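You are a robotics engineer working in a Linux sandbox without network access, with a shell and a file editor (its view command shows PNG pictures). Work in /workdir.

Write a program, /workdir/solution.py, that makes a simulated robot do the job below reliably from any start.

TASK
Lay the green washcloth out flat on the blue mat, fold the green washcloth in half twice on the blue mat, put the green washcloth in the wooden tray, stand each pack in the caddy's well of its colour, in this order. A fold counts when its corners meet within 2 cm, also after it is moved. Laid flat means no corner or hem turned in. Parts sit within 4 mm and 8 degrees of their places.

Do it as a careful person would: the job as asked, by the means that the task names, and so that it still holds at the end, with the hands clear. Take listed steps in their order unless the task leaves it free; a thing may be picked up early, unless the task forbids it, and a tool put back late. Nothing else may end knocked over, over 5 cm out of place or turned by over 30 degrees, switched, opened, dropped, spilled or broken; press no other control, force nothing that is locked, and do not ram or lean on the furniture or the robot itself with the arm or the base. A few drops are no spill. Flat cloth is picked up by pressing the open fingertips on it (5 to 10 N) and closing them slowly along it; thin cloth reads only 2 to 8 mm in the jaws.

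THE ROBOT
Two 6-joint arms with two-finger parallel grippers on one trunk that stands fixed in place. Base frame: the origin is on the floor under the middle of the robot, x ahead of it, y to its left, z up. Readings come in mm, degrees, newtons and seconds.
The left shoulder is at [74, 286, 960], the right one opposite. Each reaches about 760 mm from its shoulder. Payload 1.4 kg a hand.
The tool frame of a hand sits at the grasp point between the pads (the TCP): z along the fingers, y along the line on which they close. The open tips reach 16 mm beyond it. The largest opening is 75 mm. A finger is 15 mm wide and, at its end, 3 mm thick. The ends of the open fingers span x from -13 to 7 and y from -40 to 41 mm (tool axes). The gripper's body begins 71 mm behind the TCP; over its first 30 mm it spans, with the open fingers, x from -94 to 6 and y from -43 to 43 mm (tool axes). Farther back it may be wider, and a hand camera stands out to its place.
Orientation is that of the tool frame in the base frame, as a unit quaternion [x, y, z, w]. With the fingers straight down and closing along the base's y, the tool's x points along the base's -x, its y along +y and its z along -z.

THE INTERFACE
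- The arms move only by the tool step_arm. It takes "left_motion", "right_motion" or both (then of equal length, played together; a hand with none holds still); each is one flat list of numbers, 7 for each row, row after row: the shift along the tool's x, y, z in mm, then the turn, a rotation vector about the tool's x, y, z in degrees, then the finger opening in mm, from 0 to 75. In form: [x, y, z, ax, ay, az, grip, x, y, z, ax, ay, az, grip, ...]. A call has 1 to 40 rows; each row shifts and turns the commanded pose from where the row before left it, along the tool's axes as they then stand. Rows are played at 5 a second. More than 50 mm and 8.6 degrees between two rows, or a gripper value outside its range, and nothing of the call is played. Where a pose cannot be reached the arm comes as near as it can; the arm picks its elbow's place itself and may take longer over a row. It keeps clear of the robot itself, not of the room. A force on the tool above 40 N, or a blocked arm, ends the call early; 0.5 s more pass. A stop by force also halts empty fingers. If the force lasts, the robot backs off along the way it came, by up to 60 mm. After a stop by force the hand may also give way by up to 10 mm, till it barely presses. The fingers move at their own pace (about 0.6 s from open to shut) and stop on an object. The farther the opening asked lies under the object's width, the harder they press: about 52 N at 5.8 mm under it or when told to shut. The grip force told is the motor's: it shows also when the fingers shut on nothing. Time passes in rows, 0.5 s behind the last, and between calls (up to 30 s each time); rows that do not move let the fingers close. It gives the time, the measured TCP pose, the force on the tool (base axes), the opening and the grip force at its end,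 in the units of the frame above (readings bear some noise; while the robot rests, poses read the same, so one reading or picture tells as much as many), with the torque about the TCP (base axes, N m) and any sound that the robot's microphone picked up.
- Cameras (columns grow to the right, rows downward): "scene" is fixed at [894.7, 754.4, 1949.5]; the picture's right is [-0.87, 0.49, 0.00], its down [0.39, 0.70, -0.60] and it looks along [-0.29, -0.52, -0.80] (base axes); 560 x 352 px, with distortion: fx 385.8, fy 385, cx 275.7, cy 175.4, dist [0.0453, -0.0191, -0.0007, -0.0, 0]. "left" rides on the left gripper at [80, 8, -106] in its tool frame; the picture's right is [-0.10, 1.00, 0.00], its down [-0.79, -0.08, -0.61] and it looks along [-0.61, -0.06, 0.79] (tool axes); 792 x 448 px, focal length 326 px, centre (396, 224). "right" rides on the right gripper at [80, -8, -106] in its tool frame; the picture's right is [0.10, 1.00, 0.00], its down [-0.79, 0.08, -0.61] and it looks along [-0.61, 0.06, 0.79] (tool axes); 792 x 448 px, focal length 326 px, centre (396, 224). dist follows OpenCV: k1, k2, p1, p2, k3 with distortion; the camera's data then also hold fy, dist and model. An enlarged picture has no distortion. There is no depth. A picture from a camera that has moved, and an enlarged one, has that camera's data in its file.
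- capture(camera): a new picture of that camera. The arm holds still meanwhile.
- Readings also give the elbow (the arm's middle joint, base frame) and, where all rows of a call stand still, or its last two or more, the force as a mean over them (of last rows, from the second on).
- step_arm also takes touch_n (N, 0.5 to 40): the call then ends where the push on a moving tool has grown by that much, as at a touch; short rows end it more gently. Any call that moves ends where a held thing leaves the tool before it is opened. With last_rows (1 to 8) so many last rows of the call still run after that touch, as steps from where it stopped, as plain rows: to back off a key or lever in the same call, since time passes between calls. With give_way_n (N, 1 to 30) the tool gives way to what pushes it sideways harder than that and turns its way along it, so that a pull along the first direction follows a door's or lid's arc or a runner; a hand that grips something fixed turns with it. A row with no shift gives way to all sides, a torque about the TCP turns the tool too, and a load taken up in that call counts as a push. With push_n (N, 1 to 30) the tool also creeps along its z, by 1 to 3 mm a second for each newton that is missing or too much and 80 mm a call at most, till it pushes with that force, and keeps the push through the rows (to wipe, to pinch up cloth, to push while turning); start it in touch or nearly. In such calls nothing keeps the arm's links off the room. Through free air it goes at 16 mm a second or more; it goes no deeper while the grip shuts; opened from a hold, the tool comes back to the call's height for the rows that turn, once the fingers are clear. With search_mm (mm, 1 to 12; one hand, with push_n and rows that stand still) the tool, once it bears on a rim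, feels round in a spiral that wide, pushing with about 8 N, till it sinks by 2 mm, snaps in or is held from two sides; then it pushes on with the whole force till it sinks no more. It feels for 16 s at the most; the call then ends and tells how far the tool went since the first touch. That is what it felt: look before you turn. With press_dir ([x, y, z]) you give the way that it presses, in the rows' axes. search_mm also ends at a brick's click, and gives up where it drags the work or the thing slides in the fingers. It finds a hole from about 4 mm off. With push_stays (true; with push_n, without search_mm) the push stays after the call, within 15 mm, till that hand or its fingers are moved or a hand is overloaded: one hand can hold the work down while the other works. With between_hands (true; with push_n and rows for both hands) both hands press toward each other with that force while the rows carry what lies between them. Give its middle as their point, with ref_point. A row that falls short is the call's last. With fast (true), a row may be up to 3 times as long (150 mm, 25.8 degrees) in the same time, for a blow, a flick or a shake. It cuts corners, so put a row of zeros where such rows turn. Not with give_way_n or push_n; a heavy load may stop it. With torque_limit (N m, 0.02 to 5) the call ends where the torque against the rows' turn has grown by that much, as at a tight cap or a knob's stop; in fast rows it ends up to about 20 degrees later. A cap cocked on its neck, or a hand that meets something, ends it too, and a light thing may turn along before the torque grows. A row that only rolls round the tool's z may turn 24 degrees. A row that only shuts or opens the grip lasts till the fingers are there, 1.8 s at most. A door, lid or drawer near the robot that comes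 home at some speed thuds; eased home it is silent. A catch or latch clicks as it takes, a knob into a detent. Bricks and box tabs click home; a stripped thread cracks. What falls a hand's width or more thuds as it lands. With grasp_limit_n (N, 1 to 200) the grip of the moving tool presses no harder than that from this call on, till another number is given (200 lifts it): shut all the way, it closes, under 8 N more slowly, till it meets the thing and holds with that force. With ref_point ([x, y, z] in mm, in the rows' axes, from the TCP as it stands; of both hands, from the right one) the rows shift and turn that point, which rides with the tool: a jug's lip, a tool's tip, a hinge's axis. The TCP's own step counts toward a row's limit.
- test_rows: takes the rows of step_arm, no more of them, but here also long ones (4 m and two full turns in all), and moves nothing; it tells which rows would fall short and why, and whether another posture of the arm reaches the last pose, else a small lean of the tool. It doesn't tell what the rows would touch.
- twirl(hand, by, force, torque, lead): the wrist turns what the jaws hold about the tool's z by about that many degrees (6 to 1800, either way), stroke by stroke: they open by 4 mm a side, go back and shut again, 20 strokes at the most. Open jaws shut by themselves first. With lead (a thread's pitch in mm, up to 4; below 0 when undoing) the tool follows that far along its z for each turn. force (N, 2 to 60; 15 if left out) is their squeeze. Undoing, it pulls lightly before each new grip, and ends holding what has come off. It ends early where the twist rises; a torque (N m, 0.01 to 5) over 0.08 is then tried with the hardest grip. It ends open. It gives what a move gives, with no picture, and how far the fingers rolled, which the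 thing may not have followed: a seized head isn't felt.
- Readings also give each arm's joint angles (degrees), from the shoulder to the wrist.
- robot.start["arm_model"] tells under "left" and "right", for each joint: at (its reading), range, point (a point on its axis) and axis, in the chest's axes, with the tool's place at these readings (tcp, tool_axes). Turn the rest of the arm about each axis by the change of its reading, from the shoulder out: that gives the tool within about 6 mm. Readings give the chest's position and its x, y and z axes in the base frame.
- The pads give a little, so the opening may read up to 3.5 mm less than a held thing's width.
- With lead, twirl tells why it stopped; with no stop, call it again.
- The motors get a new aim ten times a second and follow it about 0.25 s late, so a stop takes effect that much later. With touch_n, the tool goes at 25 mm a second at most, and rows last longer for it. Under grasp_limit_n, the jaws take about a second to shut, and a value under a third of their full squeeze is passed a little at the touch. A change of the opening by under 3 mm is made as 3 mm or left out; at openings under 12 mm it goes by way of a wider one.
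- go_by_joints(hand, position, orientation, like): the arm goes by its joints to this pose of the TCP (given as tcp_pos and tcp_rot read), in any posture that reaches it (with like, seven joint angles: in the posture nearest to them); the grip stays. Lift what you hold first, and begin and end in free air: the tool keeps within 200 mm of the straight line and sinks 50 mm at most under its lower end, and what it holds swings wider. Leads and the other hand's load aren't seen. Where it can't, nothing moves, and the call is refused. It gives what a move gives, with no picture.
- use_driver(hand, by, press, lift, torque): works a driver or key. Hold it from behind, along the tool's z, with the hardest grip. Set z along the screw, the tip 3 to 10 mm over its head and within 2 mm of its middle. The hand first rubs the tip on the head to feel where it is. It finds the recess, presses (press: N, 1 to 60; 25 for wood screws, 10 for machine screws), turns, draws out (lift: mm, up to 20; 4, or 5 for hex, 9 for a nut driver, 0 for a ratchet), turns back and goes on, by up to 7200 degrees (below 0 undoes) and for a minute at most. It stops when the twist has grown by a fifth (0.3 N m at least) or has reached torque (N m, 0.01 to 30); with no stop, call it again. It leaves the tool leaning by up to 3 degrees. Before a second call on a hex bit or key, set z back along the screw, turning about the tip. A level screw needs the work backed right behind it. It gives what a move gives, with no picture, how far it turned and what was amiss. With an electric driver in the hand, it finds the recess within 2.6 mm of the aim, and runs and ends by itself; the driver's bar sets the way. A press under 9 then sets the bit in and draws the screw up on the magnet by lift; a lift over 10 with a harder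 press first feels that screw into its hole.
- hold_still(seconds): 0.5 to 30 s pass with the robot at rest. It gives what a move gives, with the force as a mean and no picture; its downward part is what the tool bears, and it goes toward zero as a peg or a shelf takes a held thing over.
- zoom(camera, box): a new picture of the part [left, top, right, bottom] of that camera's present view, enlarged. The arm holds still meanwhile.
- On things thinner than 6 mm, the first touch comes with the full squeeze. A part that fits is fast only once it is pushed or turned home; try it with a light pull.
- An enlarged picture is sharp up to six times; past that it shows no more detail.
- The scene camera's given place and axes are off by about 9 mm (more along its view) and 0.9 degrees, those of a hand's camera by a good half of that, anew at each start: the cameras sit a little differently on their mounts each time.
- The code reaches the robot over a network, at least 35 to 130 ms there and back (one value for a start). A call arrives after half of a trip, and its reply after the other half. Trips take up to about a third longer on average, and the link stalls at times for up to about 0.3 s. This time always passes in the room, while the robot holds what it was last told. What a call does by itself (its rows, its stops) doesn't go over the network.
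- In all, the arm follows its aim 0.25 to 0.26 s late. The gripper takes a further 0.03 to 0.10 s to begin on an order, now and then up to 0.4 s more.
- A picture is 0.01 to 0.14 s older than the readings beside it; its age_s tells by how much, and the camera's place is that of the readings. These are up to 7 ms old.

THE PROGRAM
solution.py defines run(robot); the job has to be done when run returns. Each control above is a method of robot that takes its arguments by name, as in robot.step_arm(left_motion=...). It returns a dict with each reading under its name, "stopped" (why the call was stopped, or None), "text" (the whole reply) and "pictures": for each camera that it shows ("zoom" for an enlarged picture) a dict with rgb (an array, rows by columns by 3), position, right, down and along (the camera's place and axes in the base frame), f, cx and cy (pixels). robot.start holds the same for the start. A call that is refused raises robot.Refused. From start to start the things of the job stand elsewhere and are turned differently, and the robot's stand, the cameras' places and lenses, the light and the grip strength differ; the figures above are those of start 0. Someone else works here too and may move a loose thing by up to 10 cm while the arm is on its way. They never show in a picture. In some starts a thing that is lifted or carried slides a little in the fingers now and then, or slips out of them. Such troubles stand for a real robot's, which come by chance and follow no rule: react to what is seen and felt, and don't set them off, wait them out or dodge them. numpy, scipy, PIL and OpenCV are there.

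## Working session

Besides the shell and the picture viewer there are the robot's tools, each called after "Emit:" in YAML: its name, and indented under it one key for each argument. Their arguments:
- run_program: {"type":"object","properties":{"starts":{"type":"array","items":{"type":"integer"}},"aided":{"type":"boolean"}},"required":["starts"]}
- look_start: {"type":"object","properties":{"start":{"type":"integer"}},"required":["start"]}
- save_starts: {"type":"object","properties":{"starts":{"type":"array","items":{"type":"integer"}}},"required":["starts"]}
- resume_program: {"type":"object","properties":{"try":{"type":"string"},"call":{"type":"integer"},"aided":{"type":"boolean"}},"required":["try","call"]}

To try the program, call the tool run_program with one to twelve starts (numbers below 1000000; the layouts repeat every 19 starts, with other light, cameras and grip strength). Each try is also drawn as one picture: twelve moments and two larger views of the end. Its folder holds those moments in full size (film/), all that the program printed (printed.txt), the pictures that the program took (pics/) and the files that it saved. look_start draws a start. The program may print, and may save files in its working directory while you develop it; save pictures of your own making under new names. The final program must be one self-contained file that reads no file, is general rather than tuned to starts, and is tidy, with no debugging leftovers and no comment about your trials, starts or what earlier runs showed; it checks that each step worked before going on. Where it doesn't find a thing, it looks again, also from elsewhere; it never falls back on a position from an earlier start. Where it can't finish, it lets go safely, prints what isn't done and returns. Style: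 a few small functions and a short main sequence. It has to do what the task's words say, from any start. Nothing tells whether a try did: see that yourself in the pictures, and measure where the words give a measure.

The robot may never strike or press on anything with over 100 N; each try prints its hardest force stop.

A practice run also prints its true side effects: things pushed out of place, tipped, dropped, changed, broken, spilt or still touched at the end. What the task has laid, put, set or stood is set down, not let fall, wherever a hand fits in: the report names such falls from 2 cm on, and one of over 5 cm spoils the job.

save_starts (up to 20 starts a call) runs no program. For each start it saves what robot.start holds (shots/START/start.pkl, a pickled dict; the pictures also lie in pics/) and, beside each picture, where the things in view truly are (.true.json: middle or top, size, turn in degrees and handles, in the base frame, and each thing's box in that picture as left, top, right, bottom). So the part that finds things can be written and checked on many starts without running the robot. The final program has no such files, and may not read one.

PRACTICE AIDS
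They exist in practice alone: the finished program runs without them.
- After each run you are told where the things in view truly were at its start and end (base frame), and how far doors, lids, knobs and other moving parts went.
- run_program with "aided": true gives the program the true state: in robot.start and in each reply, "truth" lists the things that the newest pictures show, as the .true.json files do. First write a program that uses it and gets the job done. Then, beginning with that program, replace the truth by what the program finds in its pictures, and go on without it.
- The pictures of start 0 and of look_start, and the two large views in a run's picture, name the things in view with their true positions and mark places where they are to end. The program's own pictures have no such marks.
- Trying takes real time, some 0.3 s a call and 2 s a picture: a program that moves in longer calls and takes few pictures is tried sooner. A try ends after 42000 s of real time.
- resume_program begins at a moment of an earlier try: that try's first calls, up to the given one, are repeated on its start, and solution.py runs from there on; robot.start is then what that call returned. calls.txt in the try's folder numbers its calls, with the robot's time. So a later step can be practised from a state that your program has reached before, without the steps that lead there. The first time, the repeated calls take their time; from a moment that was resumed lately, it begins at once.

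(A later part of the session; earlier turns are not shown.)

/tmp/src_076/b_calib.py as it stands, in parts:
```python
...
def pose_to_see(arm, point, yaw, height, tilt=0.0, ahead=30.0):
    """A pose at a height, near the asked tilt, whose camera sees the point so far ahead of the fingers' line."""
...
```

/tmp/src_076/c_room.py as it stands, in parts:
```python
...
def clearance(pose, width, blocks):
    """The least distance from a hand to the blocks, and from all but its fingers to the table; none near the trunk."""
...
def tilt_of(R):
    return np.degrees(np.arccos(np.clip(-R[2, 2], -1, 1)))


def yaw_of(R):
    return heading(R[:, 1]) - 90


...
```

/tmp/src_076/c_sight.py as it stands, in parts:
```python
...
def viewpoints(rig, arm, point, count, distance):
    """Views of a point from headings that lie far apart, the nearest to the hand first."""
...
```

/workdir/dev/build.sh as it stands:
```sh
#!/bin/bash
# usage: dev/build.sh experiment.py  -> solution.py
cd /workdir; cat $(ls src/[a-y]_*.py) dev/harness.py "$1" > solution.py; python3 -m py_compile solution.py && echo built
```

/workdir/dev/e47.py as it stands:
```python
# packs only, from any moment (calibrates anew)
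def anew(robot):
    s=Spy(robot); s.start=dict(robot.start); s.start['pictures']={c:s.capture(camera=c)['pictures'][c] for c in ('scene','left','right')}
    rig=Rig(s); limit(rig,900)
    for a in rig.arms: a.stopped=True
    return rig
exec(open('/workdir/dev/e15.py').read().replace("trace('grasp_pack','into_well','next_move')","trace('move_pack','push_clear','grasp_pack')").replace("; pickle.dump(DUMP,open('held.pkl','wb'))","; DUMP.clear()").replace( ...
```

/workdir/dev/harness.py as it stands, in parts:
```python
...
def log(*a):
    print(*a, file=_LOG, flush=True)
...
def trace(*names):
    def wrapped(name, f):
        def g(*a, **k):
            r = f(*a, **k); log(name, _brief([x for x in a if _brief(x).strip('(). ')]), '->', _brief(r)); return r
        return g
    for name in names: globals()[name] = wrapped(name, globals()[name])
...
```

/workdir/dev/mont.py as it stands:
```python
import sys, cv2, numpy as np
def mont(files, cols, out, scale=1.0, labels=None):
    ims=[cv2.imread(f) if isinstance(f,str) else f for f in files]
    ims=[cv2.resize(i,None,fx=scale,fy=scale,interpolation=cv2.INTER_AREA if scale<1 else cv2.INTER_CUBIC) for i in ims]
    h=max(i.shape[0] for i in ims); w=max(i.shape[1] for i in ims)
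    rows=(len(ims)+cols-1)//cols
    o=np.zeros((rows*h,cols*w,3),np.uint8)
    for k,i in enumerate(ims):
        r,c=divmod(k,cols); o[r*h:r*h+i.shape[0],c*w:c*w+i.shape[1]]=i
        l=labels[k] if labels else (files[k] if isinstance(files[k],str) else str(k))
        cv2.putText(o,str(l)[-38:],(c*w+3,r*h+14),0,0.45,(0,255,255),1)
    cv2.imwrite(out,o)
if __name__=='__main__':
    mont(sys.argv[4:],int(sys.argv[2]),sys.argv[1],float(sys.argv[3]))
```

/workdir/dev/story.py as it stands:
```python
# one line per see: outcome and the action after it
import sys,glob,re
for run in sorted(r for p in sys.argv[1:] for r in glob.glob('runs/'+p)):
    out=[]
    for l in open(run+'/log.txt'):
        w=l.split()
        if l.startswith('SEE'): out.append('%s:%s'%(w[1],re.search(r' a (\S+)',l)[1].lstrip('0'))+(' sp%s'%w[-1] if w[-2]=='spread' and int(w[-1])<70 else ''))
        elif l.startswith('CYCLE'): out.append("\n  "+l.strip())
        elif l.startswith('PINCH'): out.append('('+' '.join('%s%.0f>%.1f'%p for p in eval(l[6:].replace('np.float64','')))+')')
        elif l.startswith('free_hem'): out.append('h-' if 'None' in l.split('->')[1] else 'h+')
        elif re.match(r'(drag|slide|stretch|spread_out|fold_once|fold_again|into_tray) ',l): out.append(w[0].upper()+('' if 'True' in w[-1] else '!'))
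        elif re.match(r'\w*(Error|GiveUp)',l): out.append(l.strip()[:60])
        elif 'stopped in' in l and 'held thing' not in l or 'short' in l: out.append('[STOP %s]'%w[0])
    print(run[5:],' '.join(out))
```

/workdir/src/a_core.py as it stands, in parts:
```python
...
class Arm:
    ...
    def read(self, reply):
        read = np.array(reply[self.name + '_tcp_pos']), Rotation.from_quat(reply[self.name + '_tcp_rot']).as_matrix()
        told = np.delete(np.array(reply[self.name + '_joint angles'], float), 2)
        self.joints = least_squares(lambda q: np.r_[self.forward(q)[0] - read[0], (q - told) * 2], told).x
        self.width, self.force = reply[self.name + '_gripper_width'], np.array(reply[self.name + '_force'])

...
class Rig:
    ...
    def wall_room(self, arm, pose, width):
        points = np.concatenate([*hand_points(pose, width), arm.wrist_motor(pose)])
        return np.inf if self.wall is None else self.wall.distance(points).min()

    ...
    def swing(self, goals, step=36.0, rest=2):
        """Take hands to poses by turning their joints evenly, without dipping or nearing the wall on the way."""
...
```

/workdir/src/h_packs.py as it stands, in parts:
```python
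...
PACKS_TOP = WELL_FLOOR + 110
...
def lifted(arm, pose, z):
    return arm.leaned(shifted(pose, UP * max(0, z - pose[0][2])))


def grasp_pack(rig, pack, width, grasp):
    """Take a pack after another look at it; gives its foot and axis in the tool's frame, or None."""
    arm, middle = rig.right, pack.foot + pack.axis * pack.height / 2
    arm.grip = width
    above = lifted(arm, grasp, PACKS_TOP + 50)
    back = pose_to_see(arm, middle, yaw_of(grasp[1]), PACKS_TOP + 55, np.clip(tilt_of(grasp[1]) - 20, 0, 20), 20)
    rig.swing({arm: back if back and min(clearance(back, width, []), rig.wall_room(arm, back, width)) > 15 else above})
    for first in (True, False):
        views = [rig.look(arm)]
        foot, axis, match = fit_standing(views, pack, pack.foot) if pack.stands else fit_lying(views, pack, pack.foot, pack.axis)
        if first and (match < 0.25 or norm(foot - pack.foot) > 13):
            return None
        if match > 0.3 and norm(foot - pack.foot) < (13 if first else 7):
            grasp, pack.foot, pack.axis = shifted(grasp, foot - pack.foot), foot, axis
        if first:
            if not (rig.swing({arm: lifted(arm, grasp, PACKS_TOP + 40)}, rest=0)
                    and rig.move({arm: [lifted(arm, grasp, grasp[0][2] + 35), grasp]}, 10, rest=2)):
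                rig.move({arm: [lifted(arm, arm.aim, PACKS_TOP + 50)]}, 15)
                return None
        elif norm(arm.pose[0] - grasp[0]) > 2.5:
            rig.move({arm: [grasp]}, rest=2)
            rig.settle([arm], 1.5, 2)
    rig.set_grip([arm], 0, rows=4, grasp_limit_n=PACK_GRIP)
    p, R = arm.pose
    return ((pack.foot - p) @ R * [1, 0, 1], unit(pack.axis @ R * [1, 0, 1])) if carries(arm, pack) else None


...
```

```bash
cd /workdir && grep -v '^  #' runs/086_start1/log.txt | sed -E "s/\('(yellow|purple|orange|green|red)', '[^']*', '[^']*'\),? ?//g; s/\(yellow teal purple orange green red\)//" | cut -c1-200 | grep -v wells | head -30; grep -E 'stopped|short' runs/086_start1/log.txt | cut -c1-220 | head
```

```text
MAT [439.  -46.6  -0.2] wall -528.0
CHECKPOINT cal 38
STOCK [('teal', '[499.7, -534.7, 757.5]', '[0.93, -0.36, 0.0]'), ]
push_clear ( teal) -> None
STOCK [('teal', '[508.4, -512.0, 757.5]', '[0.93, -0.37, 0.0]'), ]
grasp_pack (teal 58.50 ([540.9, -525.0, 761.0] R(-7,48))) -> None
move_pack ( teal 58.50 ([540.9, -525.0, 761.0] R(-7,48)) ([379.0, -46.6, 762.0] R(-52,48))) -> False
STOCK [('teal', '[508.7, -510.6, 757.5]', '[0.93, -0.38, -0.0]'), ]
grasp_pack (teal 58.50 ([541.1, -523.8, 761.0] R(-7,48))) -> None
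move_pack ( teal 58.50 ([541.1, -523.8, 761.0] R(-7,48)) ([379.0, -46.6, 762.0] R(-52,48))) -> False
STOCK [('teal', '[508.6, -511.8, 757.5]', '[0.93, -0.37, 0.0]'), ]
grasp_pack (teal 58.50 ([541.1, -524.7, 761.0] R(-7,48))) -> None
move_pack ( teal 58.50 ([541.1, -524.7, 761.0] R(-7,48)) ([379.0, -46.6, 762.0] R(-52,48))) -> False
STOCK [('teal', '[508.7, -511.5, 757.5]', '[0.93, -0.38, -0.0]'), ]
grasp_pack (teal 58.50 ([541.1, -524.7, 761.0] R(-7,48))) -> None
move_pack ( teal 58.50 ([541.1, -524.7, 761.0] R(-7,48)) ([379.0, -46.6, 762.0] R(-52,48))) -> False
STOCK [('teal', '[508.9, -511.1, 757.5]', '[0.93, -0.38, -0.0]'), ]
grasp_pack (teal 58.50 ([541.3, -524.3, 761.0] R(-7,48))) -> None
move_pack ( teal 58.50 ([541.3, -524.3, 761.0] R(-7,48)) ([379.0, -46.6, 762.0] R(-52,48))) -> False
STOCK [('teal', '[509.5, -511.4, 757.5]', '[0.93, -0.38, 0.0]'), ]
grasp_pack (teal 58.50 ([541.9, -524.6, 761.0] R(-7,48))) -> None
move_pack ( teal 58.50 ([541.9, -524.6, 761.0] R(-7,48)) ([379.0, -46.6, 762.0] R(-52,48))) -> False
STOCK [('teal', '[509.2, -511.9, 757.5]', '[0.93, -0.36, 0.0]'), ]
grasp_pack (teal 58.50 ([541.8, -524.6, 761.0] R(-6,48))) -> None
move_pack ( teal 58.50 ([541.8, -524.6, 761.0] R(-6,48)) ([379.0, -46.6, 762.0] R(-52,48))) -> False
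STOCK [('teal', '[508.3, -510.9, 757.5]', '[0.93, -0.37, 0.0]'), ]
Traceback (most recent call last):
  File "<string>", line 25, in run
  File "solution.py", line 2103, in stand_packs
    take_stock(rig, packs)
```

```bash
cd /workdir && n=$(grep -n '^grasp_pack' runs/086_start1/log.txt | head -1 | cut -d: -f1); sed -n "$((n-4)),$((n+1))p" runs/086_start1/log.txt | cut -c1-200; ls runs/086_start1/pics | tail -4; grep -n "def fit_lying" -B1 -A22 src/g_packsight.py; grep -n "def pose_to_see" -A12 src/b_calib.py
```

```text
STOCK [('yellow', '[542.1, -296.4, 745.0]', ''), ('teal', '[508.4, -512.0, 757.5]', '[0.93, -0.37, 0.0]'), ('purple', '[537.6, -421.6, 745.0]', ''), ('orange', '[474.3, -295.5, 745.0]', ''), ('green',
  wells ['[545.4, -291.9]', '[543.6, -360.7]', '[539.7, -426.6]', '[473.5, -296.0]', '[474.4, -360.2]', '[474.2, -423.9]'] wall -536.0
  #109 t=1544.8 rt=6.8 step_arm 21  r:[531.0, -526.4, 897.0] F[0.2, 0.2, 0.5] w58.8
  #110 t=1544.8 rt=0.5 capture  {'camera': 'right'}
grasp_pack (teal 58.50 ([540.9, -525.0, 761.0] R(-7,48))) -> None
move_pack ((yellow teal purple orange green red) teal 58.50 ([540.9, -525.0, 761.0] R(-7,48)) ([379.0, -46.6, 762.0] R(-52,48))) -> False
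833_right.json
833_right.png
835_right.json
835_right.png
106-
107:def fit_lying(views, pack, foot, axis):
108-    """Shift and turn a fallen pack on the level till it fits the pictures best."""
109-    middle = foot + axis * pack.height / 2
110-
111-    def poses(x):
112-        axes = np.c_[toward(x[:, 2]).T * norm(axis[:2]), np.full(len(x), axis[2])]
113-        return np.c_[x[:, :2], np.full(len(x), middle[2])] - axes * pack.height / 2, axes
114-
115-    best = [*middle[:2], heading(axis)]
116-    for width, steps in ((4.5, (4, 4, 7)), (2.8, (1, 1, 2))):
117-        best, match = climb(lambda x: outline_match(views, pack, *poses(x), width), best, steps, 3)
118-    feet, axes = poses(best[None])
119-    return feet[0], axes[0], match
120-
121-
122-def fit_free(views, pack, foot, axis, stages=((4.5, 6.0), (2.0, 2.0), (0.9, 0.6))):
123-    """The foot and axis near the given ones with which a pack fits pictures from several sides best, and how well."""
124-    across = np.linalg.svd(axis[None])[2][1:]
125-
126-    def poses(x):
127-        axes = unit(axis + x[:, 3:] @ across / pack.height)
128-        return foot + x[:, :3] + (axis - axes) * pack.height / 2, axes
129-
94:def pose_to_see(arm, point, yaw, height, tilt=0.0, ahead=30.0):
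95-    """A pose at a height, near the asked tilt, whose camera sees the point so far ahead of the fingers' line."""
96-    for lean in np.arange(tilt, 46, 5.0):
97-        R = facing(yaw, lean)
98-        lens = R @ arm.mount[0]
99-        back = (height + lens[2] - point[2]) * np.tan(np.radians(min(lean + ahead, 55)))
100-        p = at(point[:2] - toward(yaw) * back - lens[:2], height)
101-        p[0] += max(0, 215 - p[0] - lens[0], 250 - p[0])
102-        if arm.reaches((p, R), 5):
103-            return p, R
104-    return None
105-
106-
```

```bash
cd /workdir && python3 - <<'EOF'
p='src/h_packs.py'; s=open(p).read()
old=s[s.index("    above = lifted(arm, grasp, PACKS_TOP + 50)\n"):s.index("    for first in (True, False):")]
new='''    back = pose_to_see(arm, middle, yaw_of(grasp[1]), PACKS_TOP + 55, np.clip(tilt_of(grasp[1]) - 20, 0, 20), 20)
    if not back or min(clearance(back, width, []), rig.wall_room(arm, back, width)) < 15:
        back = next(iter(viewpoints(rig, arm, middle, 1, 370)), lifted(arm, grasp, PACKS_TOP + 50))
    rig.swing({arm: back})
'''
open(p,'w').write(s.replace(old,new))
EOF
dev/build.sh dev/e47.py
```

```text
built
```

Emit:
resume_program:
  try: "runs/074_start1"
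  call: 548
  aided: true

```text
start 1: the program ran to its end; ended at 1856 s after 256 calls; force stops 0; side effects: none; picture: runs/087_start1/film.png
truly, at the start (base frame, mm): green washcloth middle [315.0, 285.0, 755.0], its own corners [[396.0, 279.0, 746.0], [376.0, 213.0, 746.0], [237.0, 152.0, 743.0], [226.0, 402.0, 743.0]], 51% lying open; blue mat top [428.0, -50.0, 741.0], turned -90.0 degrees; towel basket top [619.0, 265.0, 745.0], turned -101.0 degrees; baby shampoo bottle middle [342.0, -408.0, 795.0], turned 54.0 degrees; hair rinse bottle middle [486.0, -530.0, 790.0], turned -167.0 degrees; curl spray can middle [360.0, -256.0, 792.0], turned 46.0 degrees; hair butter jar middle [401.0, -521.0, 767.0], turned -141.0 degrees; scalp oil bottle middle [380.0, -339.0, 775.0], turned 165.0 degrees; hair foam bottle middle [241.0, -537.0, 782.0], turned -132.0 degrees; white hair wash caddy middle [488.0, -360.0, 755.0], turned -90.0 degrees; wooden tray middle [619.0, 265.0, 760.0], turned -101.0 degrees
truly, at the end (base frame, mm): green washcloth middle [622.0, 272.0, 761.0], its own corners [[542.0, 230.0, 753.0], [551.0, 216.0, 748.0], [559.0, 244.0, 768.0], [545.0, 229.0, 759.0]], 26% lying open; blue mat top [428.0, -50.0, 741.0], turned -90.0 degrees; towel basket top [619.0, 265.0, 745.0], turned -101.0 degrees; baby shampoo bottle middle [529.0, -297.0, 800.0], turned 74.0 degrees; hair rinse bottle middle [528.0, -360.0, 795.0], turned -147.0 degrees; curl spray can middle [527.0, -424.0, 797.0], turned 58.0 degrees; hair butter jar middle [459.0, -296.0, 772.0], turned -109.0 degrees; scalp oil bottle middle [460.0, -359.0, 780.0], turned 163.0 degrees; hair foam bottle middle [459.0, -423.0, 787.0], turned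 -53.0 degrees; white hair wash caddy middle [488.0, -360.0, 755.0], turned -90.0 degrees; yellow toddler t-shirt middle [447.0, 592.0, 760.0], its own corners (two of the hem, then the upper outer ends) [[402.0, 613.0, 741.0], [434.0, 609.0, 742.0], [385.0, 622.0, 743.0], [477.0, 538.0, 741.0]], the middle of its top edge [454.0, 661.0, 742.0], 28% lying open; wooden tray middle [619.0, 265.0, 760.0], turned -101.0 degrees
done
```

```bash
cd /workdir && grep -v '^  #' runs/087_start1/log.txt | sed -E "s/\('(yellow|purple|orange|green|red)', '[^']*', '[^']*'\),? ?//g; s/\(yellow teal purple orange green red\)//" | cut -c1-170 | grep -v wells | head -30; grep -E 'stopped|short' runs/087_start1/log.txt | cut -c1-220 | head
```

```text
MAT [439.6 -45.9  -0.3] wall -528.0
CHECKPOINT cal 38
STOCK [('teal', '[501.3, -534.7, 757.5]', '[0.93, -0.37, -0.0]'), ]
push_clear ( teal) -> None
STOCK [('teal', '[508.4, -519.8, 757.5]', '[0.93, -0.37, -0.0]'), ]
push_clear ( teal) -> None
STOCK [('teal', '[439.8, -494.7, 757.5]', '[0.95, -0.33, 0.0]'), ]
grasp_pack (teal 51.00 ([496.6, -514.3, 761.0] R(-19,40))) -> ([47.7, 0.0, -36.3] [-0.77, 0.0, 0.64])
move_pack ( teal 51.00 ([496.6, -514.3, 761.0] R(-19,40)) ([379.6, -45.9, 762.0] R(-52,40))) -> False
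STOCK [('teal', '[338.1, 4.2, 757.5]', '[0.62, -0.79, -0.0]'), ]
grasp_pack (teal 51.00 ([375.3, -42.9, 761.0] R(-232,40))) -> ([-46.2, 0.0, 41.4] [0.77, -0.0, -0.64])
move_pack ( teal 51.00 ([375.3, -42.9, 761.0] R(-232,40)) ([379.6, -45.9, 801.0] R(-52,50))) -> False
STOCK [('teal', '[384.1, -38.1, 740.0]', ''), ]
grasp_pack (teal 53.00 ([384.1, -38.1, 810.0] R(39,14))) -> ([17.1, 0.0, 68.2] [-0.24, -0.0, -0.97])
HELD teal foot-well [ 7.  -5.8 21.1] mid-well [ 6.9 -5.6 21.1] TRUE mid [ 6. -4. 23.] tilt 0.2 0 caddy [488.0, -360.0] -90.0
HELD teal foot-well [-1.1 -1.9  5.2] mid-well [-1.1 -1.9  5.2] TRUE mid [0. 1. 7.] tilt 0.0 1 caddy [488.0, -360.0] -90.0
HELD teal foot-well [2.2 0.4 4.7] mid-well [2.3 0.2 4.7] TRUE mid [0. 3. 7.] tilt 0.2 1 caddy [488.0, -360.0] -90.0
HELD teal foot-well [-1.5 -1.4  6.3] mid-well [-1.4 -1.5  6.3] TRUE mid [-2.  3. 10.] tilt 0.1 1 caddy [488.0, -360.0] -90.0
HELD teal foot-well [1.4 1.2 6. ] mid-well [1.2 1.1 6. ] TRUE mid [-1.  4.  9.] tilt 0.2 1 caddy [488.0, -360.0] -90.0
HELD teal foot-well [-1.  -1.3  5.4] mid-well [-1.1 -1.3  5.4] TRUE mid [-1.  3. 10.] tilt 0.1 0 caddy [488.0, -360.0] -90.0
HELD teal foot-well [-6.2  7.9  7.3] mid-well [-6.   8.   7.3] TRUE mid [-1.  5.  8.] tilt 0.2 1 caddy [488.0, -360.0] -90.0
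HELD teal foot-well [10.  -6.1  4.3] mid-well [ 9.6 -6.1  4.3] TRUE mid [ 9. -4.  8.] tilt 0.4 0 caddy [488.0, -360.0] -90.0
HELD teal foot-well [-0.2 -1.7  6.2] mid-well [-0.3 -1.8  6.2] TRUE mid [1. 3. 9.] tilt 0.1 1 caddy [488.0, -360.0] -90.0
HELD teal foot-well [3.1 3.  6.1] mid-well [3.1 2.8 6.1] TRUE mid [3. 4. 8.] tilt 0.2 1 caddy [488.0, -360.0] -90.0
move_pack ( teal 53.00 ([384.1, -38.1, 810.0] R(39,14)) ([545.6, -359.5, 815.0] R(-67,14))) -> True
STOCK [('teal', '[542.6, -358.3, 745.0]', ''), ]
```

```bash
cd /workdir && cp -r src /tmp/src_087 && cat > dev/e48.py <<'EOF'
# full job, aided, with story logging
exec(open('/workdir/dev/e27.py').read()); trace('pinch_top','spread_out','take_pad','take_flap','stretch','push_clear')
_pinch=pinch
def pinch(rig,spots,*a,**k):
    w={arm:arm.grip for arm in spots}; r=_pinch(rig,spots,*a,**k); log('PINCH',[(arm.name[0],w[arm],arm.width) for arm in spots]); return r
EOF
python3 - <<'EOF'
p='/workdir/dev/story.py'; s=open(p).read()
s=s.replace("        elif re.match(r'\\w*(Error|GiveUp)',l)","        elif l.startswith('move_pack'): out.append('P+' if 'True' in w[-1] else 'P-')\n        elif l.startswith('push_clear'): out.append('PUSH')\n        elif l.startswith('VERDICT'): out.append(l.strip())\n        elif re.match(r'[<\\w>.]*(Error|GiveUp)',l)")
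open(p,'w').write(s)
EOF
dev/build.sh dev/e48.py
```

```text
built
```

Emit:
run_program:
  starts: [19,20,21,22,23,24,25,26]
  aided: true

```text
start 19: the program ran to its end; ended at 732 s after 410 calls; force stops 0; side effects: none; picture: runs/088_start19/film.png
truly, at the start (base frame, mm): green washcloth middle [509.0, 242.0, 756.0], its own corners [[581.0, 235.0, 762.0], [576.0, 175.0, 744.0], [522.0, 122.0, 750.0], [416.0, 325.0, 744.0]], 42% lying open; blue mat top [578.0, -100.0, 741.0], turned -90.0 degrees; towel basket top [782.0, 207.0, 745.0], turned -103.0 degrees; baby shampoo bottle middle [371.0, -461.0, 795.0], turned 174.0 degrees; hair rinse bottle middle [669.0, -570.0, 790.0], turned -144.0 degrees; curl spray can middle [480.0, -338.0, 792.0], turned 32.0 degrees; hair butter jar middle [407.0, -554.0, 767.0], turned -141.0 degrees; scalp oil bottle middle [413.0, -333.0, 775.0], turned -147.0 degrees; hair foam bottle middle [460.0, -412.0, 782.0], turned -41.0 degrees
truly, at the end (base frame, mm): green washcloth middle [765.0, 212.0, 761.0], its own corners [[690.0, 178.0, 748.0], [699.0, 199.0, 748.0], [697.0, 171.0, 764.0], [685.0, 176.0, 754.0]], 26% lying open; blue mat top [578.0, -100.0, 741.0], turned -90.0 degrees; towel basket top [782.0, 207.0, 745.0], turned -103.0 degrees; baby shampoo bottle middle [676.0, -345.0, 800.0], turned -163.0 degrees; hair rinse bottle middle [676.0, -409.0, 795.0], turned -146.0 degrees; curl spray can middle [676.0, -474.0, 797.0], turned 22.0 degrees; hair butter jar middle [610.0, -347.0, 772.0], turned -121.0 degrees; scalp oil bottle middle [609.0, -409.0, 780.0], turned -152.0 degrees; hair foam bottle middle [608.0, -473.0, 787.0], turned -44.0 degrees; yellow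 toddler t-shirt middle [597.0, 541.0, 760.0], its own corners (two of the hem, then the upper outer ends) [[552.0, 563.0, 741.0], [584.0, 559.0, 742.0], [535.0, 572.0, 743.0], [627.0, 488.0, 741.0]], the middle of its top edge [604.0, 611.0, 742.0], 28% lying open; white hair wash caddy middle [637.0, -410.0, 755.0], turned -90.0 degrees
done

start 20: the program ran to its end; ended at 1177 s after 630 calls; force stops 0; side effects: none; picture: runs/088_start20/film.png
truly, at the start (base frame, mm): green washcloth middle [315.0, 285.0, 755.0], its own corners [[396.0, 279.0, 746.0], [376.0, 213.0, 746.0], [237.0, 152.0, 743.0], [226.0, 402.0, 743.0]], 51% lying open; blue mat top [428.0, -50.0, 741.0], turned -90.0 degrees; towel basket top [619.0, 265.0, 745.0], turned -101.0 degrees; baby shampoo bottle middle [342.0, -408.0, 795.0], turned 54.0 degrees; hair rinse bottle middle [486.0, -530.0, 790.0], turned -167.0 degrees; curl spray can middle [360.0, -256.0, 792.0], turned 46.0 degrees; hair butter jar middle [401.0, -521.0, 767.0], turned -141.0 degrees; scalp oil bottle middle [380.0, -339.0, 775.0], turned 165.0 degrees; hair foam bottle middle [241.0, -537.0, 782.0], turned -132.0 degrees; white hair wash caddy middle [488.0, -360.0, 755.0], turned -90.0 degrees
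truly, at the end (base frame, mm): green washcloth middle [630.0, 272.0, 762.0], its own corners [[559.0, 222.0, 749.0], [605.0, 210.0, 748.0], [554.0, 207.0, 756.0], [562.0, 209.0, 750.0]], 28% lying open; blue mat top [428.0, -50.0, 741.0], turned -90.0 degrees; towel basket top [619.0, 265.0, 745.0], turned -101.0 degrees; baby shampoo bottle middle [551.0, -298.0, 800.0], turned 66.0 degrees; hair rinse bottle middle [544.0, -363.0, 795.0], turned -155.0 degrees; curl spray can middle [536.0, -425.0, 797.0], turned 17.0 degrees; hair butter jar middle [481.0, -292.0, 772.0], turned -135.0 degrees; scalp oil bottle middle [474.0, -357.0, 780.0], turned 157.0 degrees; hair foam bottle middle [469.0, -420.0, 787.0], turned -59.0 degrees; white hair wash caddy middle [503.0, -358.0, 755.0], turned -96.0 degrees; yellow toddler t-shirt middle [447.0, 592.0, 760.0], its own corners (two of the hem, then the upper outer ends) [[402.0, 613.0, 741.0], [434.0, 609.0, 742.0], [385.0, 622.0, 743.0], [477.0, 538.0, 741.0]], the middle of its top edge [454.0, 661.0, 742.0], 28% lying open; wooden tray middle [619.0, 265.0, 760.0], turned -101.0 degrees
done

start 21: the program ran to its end; ended at 677 s after 427 calls; force stops 0; side effects: none; picture: runs/088_start21/film.png
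truly, at the start (base frame, mm): green washcloth middle [422.0, 358.0, 755.0], its own corners [[505.0, 358.0, 766.0], [487.0, 278.0, 743.0], [434.0, 238.0, 747.0], [320.0, 450.0, 744.0]], 46% lying open; blue mat top [528.0, 0.0, 741.0], turned -90.0 degrees; towel basket top [683.0, 336.0, 745.0], turned -78.0 degrees; baby shampoo bottle middle [330.0, -239.0, 795.0], turned -164.0 degrees; hair rinse bottle middle [466.0, -233.0, 790.0], turned -85.0 degrees; curl spray can middle [370.0, -309.0, 792.0], turned 108.0 degrees; hair butter jar middle [373.0, -406.0, 767.0], turned -84.0 degrees; scalp oil bottle middle [338.0, -469.0, 775.0], turned -60.0 degrees; hair foam bottle middle [399.0, -234.0, 782.0], turned 21.0 degrees; white hair wash caddy middle [588.0, -310.0, 755.0], turned -90.0 degrees
truly, at the end (base frame, mm): green washcloth middle [686.0, 329.0, 760.0], its own corners [[613.0, 371.0, 751.0], [616.0, 376.0, 748.0], [623.0, 369.0, 770.0], [611.0, 375.0, 764.0]], 25% lying open; blue mat top [528.0, 0.0, 741.0], turned -90.0 degrees; towel basket top [683.0, 336.0, 745.0], turned -78.0 degrees; baby shampoo bottle middle [627.0, -245.0, 800.0], turned -171.0 degrees; hair rinse bottle middle [629.0, -309.0, 795.0], turned -125.0 degrees; curl spray can middle [628.0, -375.0, 797.0], turned 87.0 degrees; hair butter jar middle [560.0, -246.0, 772.0], turned -58.0 degrees; scalp oil bottle middle [559.0, -311.0, 780.0], turned -30.0 degrees; hair foam bottle middle [559.0, -373.0, 787.0], turned 2.0 degrees; white hair wash caddy middle [588.0, -310.0, 755.0], turned -90.0 degrees; yellow toddler t-shirt middle [547.0, 641.0, 760.0], its own corners (two of the hem, then the upper outer ends) [[502.0, 663.0, 741.0], [534.0, 659.0, 742.0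], [485.0, 672.0, 743.0], [577.0, 588.0, 741.0]], the middle of its top edge [554.0, 711.0, 742.0], 28% lying open
done

start 22: the program ran to its end; ended at 772 s after 455 calls; force stops 0; side effects: none; picture: runs/088_start22/film.png
truly, at the start (base frame, mm): green washcloth middle [453.0, 415.0, 755.0], its own corners [[533.0, 416.0, 765.0], [523.0, 341.0, 743.0], [454.0, 293.0, 743.0], [347.0, 500.0, 744.0]], 46% lying open; blue mat top [528.0, 50.0, 741.0], turned -90.0 degrees; towel basket top [742.0, 369.0, 745.0], turned -102.0 degrees; baby shampoo bottle middle [441.0, -255.0, 795.0], turned -49.0 degrees; hair rinse bottle middle [472.0, -399.0, 790.0], turned 119.0 degrees; curl spray can middle [412.0, -330.0, 792.0], turned 169.0 degrees; hair butter jar middle [332.0, -356.0, 767.0], turned -20.0 degrees; scalp oil bottle middle [394.0, -392.0, 775.0], turned -177.0 degrees; hair foam bottle middle [351.0, -229.0, 782.0], turned 165.0 degrees; white hair wash caddy middle [588.0, -260.0, 755.0], turned -90.0 degrees
truly, at the end (base frame, mm): green washcloth middle [746.0, 363.0, 760.0], its own corners [[674.0, 323.0, 763.0], [672.0, 328.0, 754.0], [672.0, 322.0, 776.0], [668.0, 328.0, 769.0]], 25% lying open; blue mat top [528.0, 50.0, 741.0], turned -90.0 degrees; towel basket top [742.0, 369.0, 745.0], turned -102.0 degrees; baby shampoo bottle middle [627.0, -195.0, 800.0], turned -63.0 degrees; hair rinse bottle middle [627.0, -259.0, 795.0], turned 137.0 degrees; curl spray can middle [629.0, -323.0, 797.0], turned 168.0 degrees; hair butter jar middle [560.0, -196.0, 772.0], turned 3.0 degrees; scalp oil bottle middle [559.0, -261.0, 780.0], turned -158.0 degrees; hair foam bottle middle [559.0, -324.0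, 787.0], turned 150.0 degrees; white hair wash caddy middle [588.0, -260.0, 755.0], turned -90.0 degrees
done

start 23: the program ran to its end; ended at 650 s after 394 calls; force stops 0; side effects: none; picture: runs/088_start23/film.png
truly, at the start (base frame, mm): green washcloth middle [311.0, 382.0, 754.0], its own corners [[390.0, 372.0, 749.0], [376.0, 309.0, 745.0], [231.0, 248.0, 743.0], [214.0, 500.0, 743.0]], 53% lying open; blue mat top [428.0, 0.0, 741.0], turned -90.0 degrees; towel basket top [646.0, 323.0, 745.0], turned -84.0 degrees; baby shampoo bottle middle [354.0, -324.0, 795.0], turned 28.0 degrees; hair rinse bottle middle [363.0, -250.0, 790.0], turned 83.0 degrees; curl spray can middle [242.0, -270.0, 792.0], turned 23.0 degrees; hair butter jar middle [413.0, -450.0, 767.0], turned 179.0 degrees; scalp oil bottle middle [248.0, -325.0, 775.0], turned -3.0 degrees; hair foam bottle middle [249.0, -433.0, 782.0], turned 61.0 degrees; white hair wash caddy middle [488.0, -310.0, 755.0], turned -90.0 degrees; wooden tray middle [646.0, 323.0, 760.0], turned -84.0 degrees
truly, at the end (base frame, mm): green washcloth middle [656.0, 314.0, 760.0], its own corners [[598.0, 367.0, 748.0], [583.0, 358.0, 764.0], [587.0, 372.0, 757.0], [593.0, 365.0, 752.0]], 25% lying open; blue mat top [428.0, 0.0, 741.0], turned -90.0 degrees; towel basket top [646.0, 324.0, 745.0], turned -84.0 degrees; baby shampoo bottle middle [527.0, -246.0, 800.0], turned 39.0 degrees; hair rinse bottle middle [529.0, -309.0, 795.0], turned 57.0 degrees; curl spray can middle [529.0, -374.0, 797.0], turned -26.0 degrees; hair butter jar middle [459.0, -246.0, 772.0], turned -91.0 degrees; scalp oil bottle middle [461.0, -310.0, 780.0], turned 17.0 degrees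; hair foam bottle middle [459.0, -373.0, 787.0], turned 88.0 degrees; white hair wash caddy middle [488.0, -310.0, 755.0], turned -90.0 degrees; yellow toddler t-shirt middle [447.0, 642.0, 760.0], its own corners (two of the hem, then the upper outer ends) [[402.0, 663.0, 741.0], [434.0, 659.0, 742.0], [385.0, 672.0, 743.0], [477.0, 588.0, 741.0]], the middle of its top edge [454.0, 711.0, 742.0], 28% lying open; wooden tray middle [646.0, 324.0, 760.0], turned -84.0 degrees
done

start 24: the program ran to its end; ended at 771 s after 495 calls; force stops 0; side effects: none; picture: runs/088_start24/film.png
truly, at the start (base frame, mm): green washcloth middle [347.0, 355.0, 755.0], its own corners [[431.0, 358.0, 761.0], [414.0, 282.0, 744.0], [351.0, 233.0, 745.0], [243.0, 442.0, 744.0]], 46% lying open; blue mat top [428.0, 0.0, 741.0], turned -90.0 degrees; towel basket top [630.0, 315.0, 745.0], turned -112.0 degrees; baby shampoo bottle middle [328.0, -262.0, 795.0], turned 88.0 degrees; hair rinse bottle middle [387.0, -245.0, 790.0], turned 95.0 degrees; curl spray can middle [277.0, -410.0, 792.0], turned 131.0 degrees; hair butter jar middle [345.0, -460.0, 767.0], turned 32.0 degrees; scalp oil bottle middle [348.0, -337.0, 775.0], turned 148.0 degrees; hair foam bottle middle [256.0, -484.0, 782.0], turned -149.0 degrees; white hair wash caddy middle [488.0, -310.0, 755.0], turned -90.0 degrees
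truly, at the end (base frame, mm): green washcloth middle [645.0, 322.0, 763.0], its own corners [[561.0, 292.0, 748.0], [612.0, 258.0, 748.0], [558.0, 284.0, 760.0], [557.0, 292.0, 754.0]], 27% lying open; blue mat top [428.0, 0.0, 741.0], turned -90.0 degrees; towel basket top [630.0, 315.0, 745.0], turned -112.0 degrees; baby shampoo bottle middle [528.0, -245.0, 800.0], turned 118.0 degrees; hair rinse bottle middle [528.0, -309.0, 795.0], turned 84.0 degrees; curl spray can middle [528.0, -373.0, 797.0], turned 150.0 degrees; hair butter jar middle [459.0, -247.0, 772.0], turned 84.0 degrees; scalp oil bottle middle [459.0, -311.0, 780.0], turned 153.0 degrees; hair foam bottle middle [459.0, -373.0, 787.0], turned -72.0 degrees; white hair wash caddy middle [488.0, -310.0, 755.0], turned -90.0 degrees; yellow toddler t-shirt middle [447.0, 642.0, 760.0], its own corners (two of the hem, then the upper outer ends) [[402.0, 663.0, 741.0], [434.0, 659.0, 742.0], [385.0, 672.0, 743.0], [477.0, 588.0, 741.0]], the middle of its top edge [454.0, 711.0, 742.0], 28% lying open; wooden tray middle [630.0, 315.0, 760.0], turned -112.0 degrees
done

start 25: the program ran to its end; ended at 1102 s after 551 calls; force stops 0; side effects: wash towel is still touched; picture: runs/088_start25/film.png
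truly, at the start (base frame, mm): green washcloth middle [443.0, 364.0, 758.0], its own corners [[514.0, 386.0, 766.0], [520.0, 307.0, 743.0], [511.0, 275.0, 747.0], [333.0, 421.0, 763.0]], 36% lying open; blue mat top [528.0, 0.0, 741.0], turned -90.0 degrees; towel basket top [672.0, 320.0, 745.0], turned -95.0 degrees; baby shampoo bottle middle [361.0, -239.0, 795.0], turned -172.0 degrees; hair rinse bottle middle [416.0, -341.0, 790.0], turned 156.0 degrees; curl spray can middle [398.0, -420.0, 792.0], turned 79.0 degrees; hair butter jar middle [459.0, -262.0, 767.0], turned -33.0 degrees; scalp oil bottle middle [352.0, -480.0, 775.0], turned -24.0 degrees; hair foam bottle middle [563.0, -464.0, 782.0], turned -120.0 degrees; white hair wash caddy middle [588.0, -310.0, 755.0], turned -90.0 degrees
truly, at the end (base frame, mm): green washcloth middle [451.0, 7.0, 754.0], its own corners [[408.0, 108.0, 794.0], [409.0, -96.0, 790.0], [386.0, -123.0, 747.0], [380.0, 133.0, 744.0]], 52% lying open; blue mat top [528.0, 0.0, 741.0], turned -90.0 degrees; towel basket top [672.0, 320.0, 745.0], turned -95.0 degrees; baby shampoo bottle middle [361.0, -239.0, 795.0], turned -172.0 degrees; hair rinse bottle middle [416.0, -341.0, 790.0], turned 156.0 degrees; curl spray can middle [398.0, -420.0, 792.0], turned 79.0 degrees; hair butter jar middle [459.0, -262.0, 767.0], turned -33.0 degrees; scalp oil bottle middle [352.0, -480.0, 775.0], turned -24.0 degrees; hair foam bottle middle [563.0, -464.0, 782.0], turned -120.0 degrees; white hair wash caddy middle [588.0, -310.0, 755.0], turned -90.0 degrees; wooden tray middle [672.0, 320.0, 760.0], turned -95.0 degrees
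EXC time limit

start 26: the program ran to its end; ended at 806 s after 528 calls; force stops 0; side effects: none; picture: runs/088_start26/film.png
truly, at the start (base frame, mm): green washcloth middle [468.0, 354.0, 755.0], its own corners [[539.0, 348.0, 761.0], [537.0, 283.0, 745.0], [476.0, 233.0, 745.0], [353.0, 431.0, 745.0]], 45% lying open; blue mat top [528.0, 0.0, 741.0], turned -90.0 degrees; towel basket top [681.0, 336.0, 745.0], turned -76.0 degrees; baby shampoo bottle middle [350.0, -275.0, 795.0], turned -99.0 degrees; hair rinse bottle middle [361.0, -427.0, 790.0], turned 9.0 degrees; curl spray can middle [450.0, -422.0, 792.0], turned 77.0 degrees; hair butter jar middle [446.0, -221.0, 767.0], turned -83.0 degrees; scalp oil bottle middle [453.0, -281.0, 775.0], turned 92.0 degrees; hair foam bottle middle [588.0, -463.0, 782.0], turned 94.0 degrees; white hair wash caddy middle [588.0, -310.0, 755.0], turned -90.0 degrees
truly, at the end (base frame, mm): green washcloth middle [688.0, 335.0, 760.0], its own corners [[615.0, 375.0, 754.0], [610.0, 363.0, 750.0], [610.0, 377.0, 766.0], [609.0, 373.0, 760.0]], 26% lying open; blue mat top [528.0, 0.0, 741.0], turned -90.0 degrees; towel basket top [681.0, 336.0, 745.0], turned -76.0 degrees; baby shampoo bottle middle [625.0, -245.0, 800.0], turned -113.0 degrees; hair rinse bottle middle [626.0, -310.0, 795.0], turned 30.0 degrees; curl spray can middle [627.0, -373.0, 797.0], turned 87.0 degrees; hair butter jar middle [559.0, -246.0, 772.0], turned -88.0 degrees; scalp oil bottle middle [557.0, -309.0, 780.0], turned 134.0 degrees; hair foam bottle middle [558.0, -374.0, 787.0], turned 89.0 degrees; white hair wash caddy middle [586.0, -310.0, 755.0], turned -90.0 degrees; yellow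 toddler t-shirt middle [547.0, 641.0, 760.0], its own corners (two of the hem, then the upper outer ends) [[502.0, 663.0, 741.0], [534.0, 659.0, 742.0], [485.0, 672.0, 743.0], [577.0, 588.0, 741.0]], the middle of its top edge [554.0, 711.0, 742.0], 28% lying open
done
```

```bash
cd /workdir; python3 dev/story.py '088*'
```

```text
088_start19 1:.48 (l50>3.0) DRAG 2:.86 (l48>3.3 r48>3.9) SPREAD_OUT 3:.98 (l48>5.7 r48>3.9) SPREAD_OUT 4:.98 (l48>4.5 r48>3.6) h+ h+ FOLD_ONCE 5:.52 SLIDE FOLD_AGAIN! 6:.51 (r54>7.5) FOLD_AGAIN 7:.27 sp18 (l75>9.0) INTO_TRAY 8:.26 sp28 P+ P+ P+ P+ P+ P- P+ VERDICT spread 28 y1/0 t1/0 p0/0 o1/0 g1/0 r1/0
088_start20 1:.55 (r50>4.3) DRAG 2:.81 (l48>5.5 r48>4.3) SPREAD_OUT 3:.98 (l48>5.9 r48>3.5) h+ h+ FOLD_ONCE 4:.51 (l54>6.6) FOLD_AGAIN 5:.26 sp13 (l75>7.4) INTO_TRAY 6:.30 sp51 P+ P+ P+ [STOP #253] P- P+ P+ P- P- P- P- P- P- P- P+ VERDICT spread 51 y2/0 t2/0 p1/0 o0/0 g2/0 r1/0
088_start21 1:.48 (l50>3.9) DRAG 2:.82 (l48>3.8 r48>4.1) SPREAD_OUT 3:.99 (l48>4.1 r48>3.6) h- h+ h+ FOLD_ONCE 4:.51 (l54>5.7) FOLD_AGAIN 5:.26 sp10 (l75>8.0) INTO_TRAY 6:.29 sp13 P+ P+ P+ P+ P+ P+ VERDICT spread 13 y1/0 t2/0 p1/0 o0/0 g1/0 r1/0
088_start22 1:.52 (l50>4.2) DRAG 2:.82 (l48>5.0 r48>2.8) SPREAD_OUT 3:.99 (l48>4.0 r48>2.6) h- h- h- h- h- h- h- h- h- h- h- h- SPREAD_OUT FOLD_ONCE! 4:.99 (l48>4.2 r48>3.4) h+ h+ FOLD_ONCE 5:.52 (l54>6.0) FOLD_AGAIN 6:.27 sp15 (l75>7.6) INTO_TRAY 7:.27 sp8 P- P+ P- P+ P+ P+ P+ P+ VERDICT spread 8 y1/0 t1/0 p2/0 o0/0 g1/0 r0/0
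088_start23 1:.58 (l50>4.9) DRAG 2:.89 (l48>3.8 r48>4.2) SPREAD_OUT 3:.98 (l48>4.5 r48>4.5) h- h+ h+ FOLD_ONCE 4:.50 (l54>7.7) FOLD_AGAIN 5:.26 sp17 (l75>7.7) INTO_TRAY 6:.28 sp17 P+ P+ P+ P+ P+ P+ VERDICT spread 17 y0/0 t2/0 p2/0 o0/0 g1/0 r1/0
088_start24 1:.50 (l50>4.0) DRAG 2:.80 (l48>4.7 r48>4.0) SPREAD_OUT 3:1.00 (l48>4.3 r48>3.6) h+ h+ FOLD_ONCE 4:.50 (l54>7.9) FOLD_AGAIN 5:.26 sp22 (l75>7.9) INTO_TRAY 6:.28 sp65 P+ P+ P+ P+ P+ P+ VERDICT spread 65 y1/0 t1/0 p1/0 o1/0 g1/0 r1/0
088_start25 1:.41 (l50>3.5) DRAG 2:.52 (l30>0.0 r30>2.1) (l35>0.7) (l39>2.3) SPREAD_OUT STRETCH 3:.69 (l48>3.9 r48>4.4) SPREAD_OUT 4:.90 (l48>4.1 r48>3.9) SPREAD_OUT 5:.90 (l48>3.7 r48>4.6) SPREAD_OUT 6:.97 (l30>3.7 r30>3.0) SPREAD_OUT STRETCH 7:.77 (l30>3.9 r30>3.7) SPREAD_OUT STRETCH 8:.82 (l48>7.4 r48>7.1) SPREAD_OUT 9:.81 (l48>4.4 r48>3.7) SPREAD_OUT 10:.98 (l48>3.2 r48>3.9) SPREAD_OUT 11:.99 (l30>3.7 r30>3.9) SPREAD_OUT STRETCH 12:.70 (l48>4.6 r48>6.4) SPREAD_OUT 13:.76 (l48>7.6 r48>6.7) SPREAD_OUT 14:.76 (l48>7.1 r48>7.1) SPREAD_OUT 15:.75 SLIDE 16:.76 (l48>3.9 r48>4.4) SPREAD_OUT 17:.98 (l48>4.6 r48>3.0) SPREAD_OUT 18:.99 (l48>4.1 r48>2.8) h+ h+ FOLD_ONCE 19:.42 20:.43 (l30>3.9 r30>0.0) (r35>7.6) (r31>3.7) SPREAD_OUT STRETCH 21:.65 (l48>3.5 r48>3.9) SPREAD_OUT 22:.99 (l48>6.2 r48>3.7) h- h+ h+ RuntimeError: time limit
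088_start26 1:.50 (l50>3.8) DRAG 2:.84 (l48>3.8 r48>3.8) SPREAD_OUT 3:1.01 (l48>3.8 r48>3.8) h- h+ h+ FOLD_ONCE 4:.51 (l54>7.2) FOLD_AGAIN 5:.26 sp9 (l75>8.2) INTO_TRAY 6:.30 sp14 P+ P+ P+ P+ P+ P+ VERDICT spread 14 y1/0 t1/0 p2/0 o1/0 g1/0 r0/0
```

```bash
cd /workdir; for s in 19 20 21 22 23 24 26; do echo "== $s"; awk '/CHECKPOINT into_tray/{f=1} f{print} /^    into_tray/{if(f)exit}' runs/088_start$s/log.txt | grep -E 'step_arm|take_pad|into_tray|realign' | awk '/realign/{g=1} g' | sed -E 's/ t=[0-9.]+ rt=[0-9.]+ step_arm//; s/\.[0-9]//g' | cut -c1-90 | sed -n '1p;3,20p' | awk '{printf "%s | ", $0} END{print ""}' | sed -E 's/l:\[[0-9-]+, [0-9-]+, /z/g; s/F\[[0-9-]+, [0-9-]+, /F/g; s/\]//g; s/  +/ /g' | cut -c1-700; grep -E '^    fold_again' runs/088_start$s/log.txt | tail -1; grep -E '^    into_tray' runs/088_start$s/log.txt; done; python3 dev/mont.py /tmp/m.png 4 0.85 runs/088_start19/t_07.png runs/088_start20/t_05.png runs/088_start24/t_05.png runs/088_start21/t_05.png runs/088_start19/t_08.png runs/088_start20/t_06.png runs/088_start24/t_06.png runs/088_start21/t_06.png
```

```text
== 19
realign (S([493, -1 [143, 136 yaw 29 a 07 u 0) [405, 19 100) -> [2, -9, 1 | #167 4 z780 F0 w75 | #168 4 z754 F0 w75 | #169 1 z753 F4 w75 | #170 1 z753 F7 w74 | #171 13 z753 F4 w9 | #172 3 z767 F0 w9 | #173 4 z802 F-0 w9 | #175 10 z932 F-1 w9 | take_pad (left S([493, -1 [143, 136 yaw 29 a 07 u 0) 540) -> True | #176 22 z949 F-0 w7 | #177 16 z779 F0 w7 | #178 11 z772 F-0 w43 | #179 9 z852 F-1 w43 | #180 19 z842 F0 w0 | into_tray (S([493, -1 [143, 136 yaw 29 a 07 u 0)) -> True | TRUE into_tray [[693, 180, 748, [702, 201, 748, [700, 173, 764, [688, 178, 754 mid [7 | into_tray D(-4,-1|748) C(14,13|748) B(-1,-11|764) A(-9,-1|754) | 
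    fold_again D(-2,2|752) C(-9,-6|749) B(9,-5|769) A(2,9|759)
    into_tray D(-4,-1|748) C(14,13|748) B(-1,-11|764) A(-9,-1|754)
== 20
realign (S([401, 84 [131, 133 yaw -19 a 06 u 0) [363, 165 100) -> [-4, -11, 2 | #140 4 z778 F-1 w74 | #141 4 z756 F0 w74 | #142 1 z754 F5 w74 | #143 1 z754 F7 w74 | #144 13 z754 F9 w7 | #145 3 z766 F-0 w7 | #146 4 z803 F-1 w7 | #148 10 z931 F-1 w7 | take_pad (left S([401, 84 [131, 133 yaw -19 a 06 u 0) 330) -> True | #149 22 z934 F-0 w6 | #150 18 z758 F-0 w6 | #151 11 z758 F-0 w43 | #152 9 z853 F-1 w43 | #153 17 z829 F-0 w0 | into_tray (S([401, 84 [131, 133 yaw -19 a 06 u 0)) -> True | TRUE into_tray [[571, 229, 749, [617, 217, 748, [566, 214, 756, [574, 216, 750 mid [6 | into_tray D(-14,6|749) C(34,10|748) B(-13,-10|756) A(-7,-6|750) | 
    fold_again D(4,2|752) C(-7,-6|743) B(2,1|765) A(1,3|759)
    into_tray D(-14,6|749) C(34,10|748) B(-13,-10|756) A(-7,-6|750)
== 21
realign (S([418, 96 [131, 135 yaw -12 a 06 u 0) [372, 173 100) -> [-0, -8, 2 | #138 4 z789 F0 w75 | #139 4 z765 F0 w75 | #140 1 z761 F0 w75 | #141 1 z761 F7 w75 | #142 13 z760 F8 w8 | #143 3 z773 F-0 w8 | #144 4 z810 F-0 w8 | #146 10 z939 F-1 w8 | take_pad (left S([418, 96 [131, 135 yaw -12 a 06 u 0) 330) -> True | #147 23 z954 F-0 w7 | #148 18 z770 F-0 w7 | #149 11 z767 F0 w43 | #150 9 z864 F-0 w43 | #151 17 z836 F-0 w0 | into_tray (S([418, 96 [131, 135 yaw -12 a 06 u 0)) -> True | TRUE into_tray [[611, 371, 751, [614, 376, 748, [621, 369, 770, [609, 375, 764 mid [6 | into_tray D(-2,-2|751) C(-0,3|748) B(8,-2|770) A(-5,1|764) | 
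    fold_again D(3,3|750) C(-3,-2|744) B(-1,-5|767) A(2,5|760)
    into_tray D(-2,-2|751) C(-0,3|748) B(8,-2|770) A(-5,1|764)
== 22
realign (S([483, 137 [146, 134 yaw -7 a 07 u 0) [424, 206 100) -> [0, -08, 16 | #190 4 z780 F0 w75 | #191 4 z754 F0 w75 | #192 1 z752 F8 w75 | #193 13 z752 F2 w7 | #194 2 z765 F-0 w7 | #195 4 z800 F0 w7 | #197 10 z929 F-1 w7 | take_pad (left S([483, 137 [146, 134 yaw -7 a 07 u 0) 390) -> True | #198 25 z937 F0 w7 | #199 17 z762 F0 w7 | #200 11 z758 F2 w44 | #201 9 z849 F-1 w44 | #202 18 z824 F-0 w0 | into_tray (S([483, 137 [146, 134 yaw -7 a 07 u 0)) -> True | TRUE into_tray [[689, 321, 763, [687, 326, 754, [687, 320, 776, [683, 326, 769 mid [7 | into_tray D(3,-2|763) C(0,3|754) B(1,-3|776) A(-4,2|769) | 
    fold_again D(-2,1|750) C(-7,-3|744) B(4,-3|765) A(5,5|756)
    into_tray D(3,-2|763) C(0,3|754) B(1,-3|776) A(-4,2|769)
== 23
realign (S([391, 68 [134, 137 yaw 3 a 06 u 0) [327, 127 100) -> [5, -9, 0 | #146 4 z779 F-0 w74 | #147 4 z755 F0 w74 | #148 1 z753 F5 w74 | #149 1 z753 F6 w74 | #150 13 z752 F6 w7 | #151 2 z767 F0 w7 | #152 4 z804 F-0 w7 | #154 10 z932 F-0 w7 | take_pad (left S([391, 68 [134, 137 yaw 3 a 06 u 0) 330) -> True | #155 23 z939 F-0 w7 | #156 18 z760 F0 w7 | #157 11 z761 F-0 w43 | #158 9 z856 F-0 w43 | #159 17 z829 F-0 w0 | into_tray (S([391, 68 [134, 137 yaw 3 a 06 u 0)) -> True | TRUE into_tray [[587, 368, 748, [572, 359, 764, [576, 373, 757, [582, 366, 752 mid [6 | into_tray D(8,1|748) C(-8,-7|764) B(-3,7|757) A(3,-1|752) | 
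    fold_again D(1,-3|744) C(-3,-5|768) B(3,11|758) A(-2,-3|752)
    into_tray D(8,1|748) C(-8,-7|764) B(-3,7|757) A(3,-1|752)
== 24
realign (S([391, 92 [132, 135 yaw -9 a 06 u 0) [341, 163 100) -> [-8, -12, 2 | #145 4 z786 F-0 w74 | #146 4 z762 F1 w74 | #147 1 z760 F5 w74 | #148 1 z760 F11 w74 | #149 13 z759 F8 w7 | #150 2 z772 F-0 w7 | #151 4 z808 F-1 w7 | #153 10 z940 F-1 w7 | take_pad (left S([391, 92 [132, 135 yaw -9 a 06 u 0) 330) -> True | #154 23 z951 F-0 w6 | #155 18 z767 F0 w6 | #156 11 z767 F0 w44 | #157 9 z863 F-1 w44 | #158 17 z837 F-0 w0 | into_tray (S([391, 92 [132, 135 yaw -9 a 06 u 0)) -> True | TRUE into_tray [[561, 289, 748, [612, 255, 748, [558, 281, 760, [557, 289, 754 mid [6 | into_tray D(-13,9|748) C(43,-17|748) B(-14,0|760) A(-17,8|754) | 
    fold_again D(-3,-1|749) C(-8,-9|744) B(9,5|765) A(3,5|757)
    into_tray D(-13,9|748) C(43,-17|748) B(-14,0|760) A(-17,8|754)
== 26
realign (S([428, 73 [139, 130 yaw -12 a 06 u 0) [375, 149 100) -> [-4, -5, 2 | #154 4 z776 F0 w74 | #155 4 z751 F4 w74 | #156 1 z751 F8 w74 | #157 13 z751 F6 w8 | #158 2 z763 F-0 w8 | #159 4 z799 F-1 w8 | #161 10 z932 F-0 w8 | take_pad (left S([428, 73 [139, 130 yaw -12 a 06 u 0) 330) -> True | #162 23 z926 F-0 w7 | #163 18 z761 F0 w7 | #164 11 z761 F-0 w43 | #165 9 z851 F0 w43 | #166 18 z829 F-0 w0 | into_tray (S([428, 73 [139, 130 yaw -12 a 06 u 0)) -> True | TRUE into_tray [[619, 370, 754, [614, 358, 750, [614, 372, 766, [613, 368, 760 mid [6 | into_tray D(3,4|754) C(1,-9|750) B(-2,5|766) A(-2,1|760) | 
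    fold_again D(2,1|750) C(-2,-6|745) B(2,2|766) A(-3,3|761)
    into_tray D(3,4|754) C(1,-9|750) B(-2,5|766) A(-2,1|760)
```

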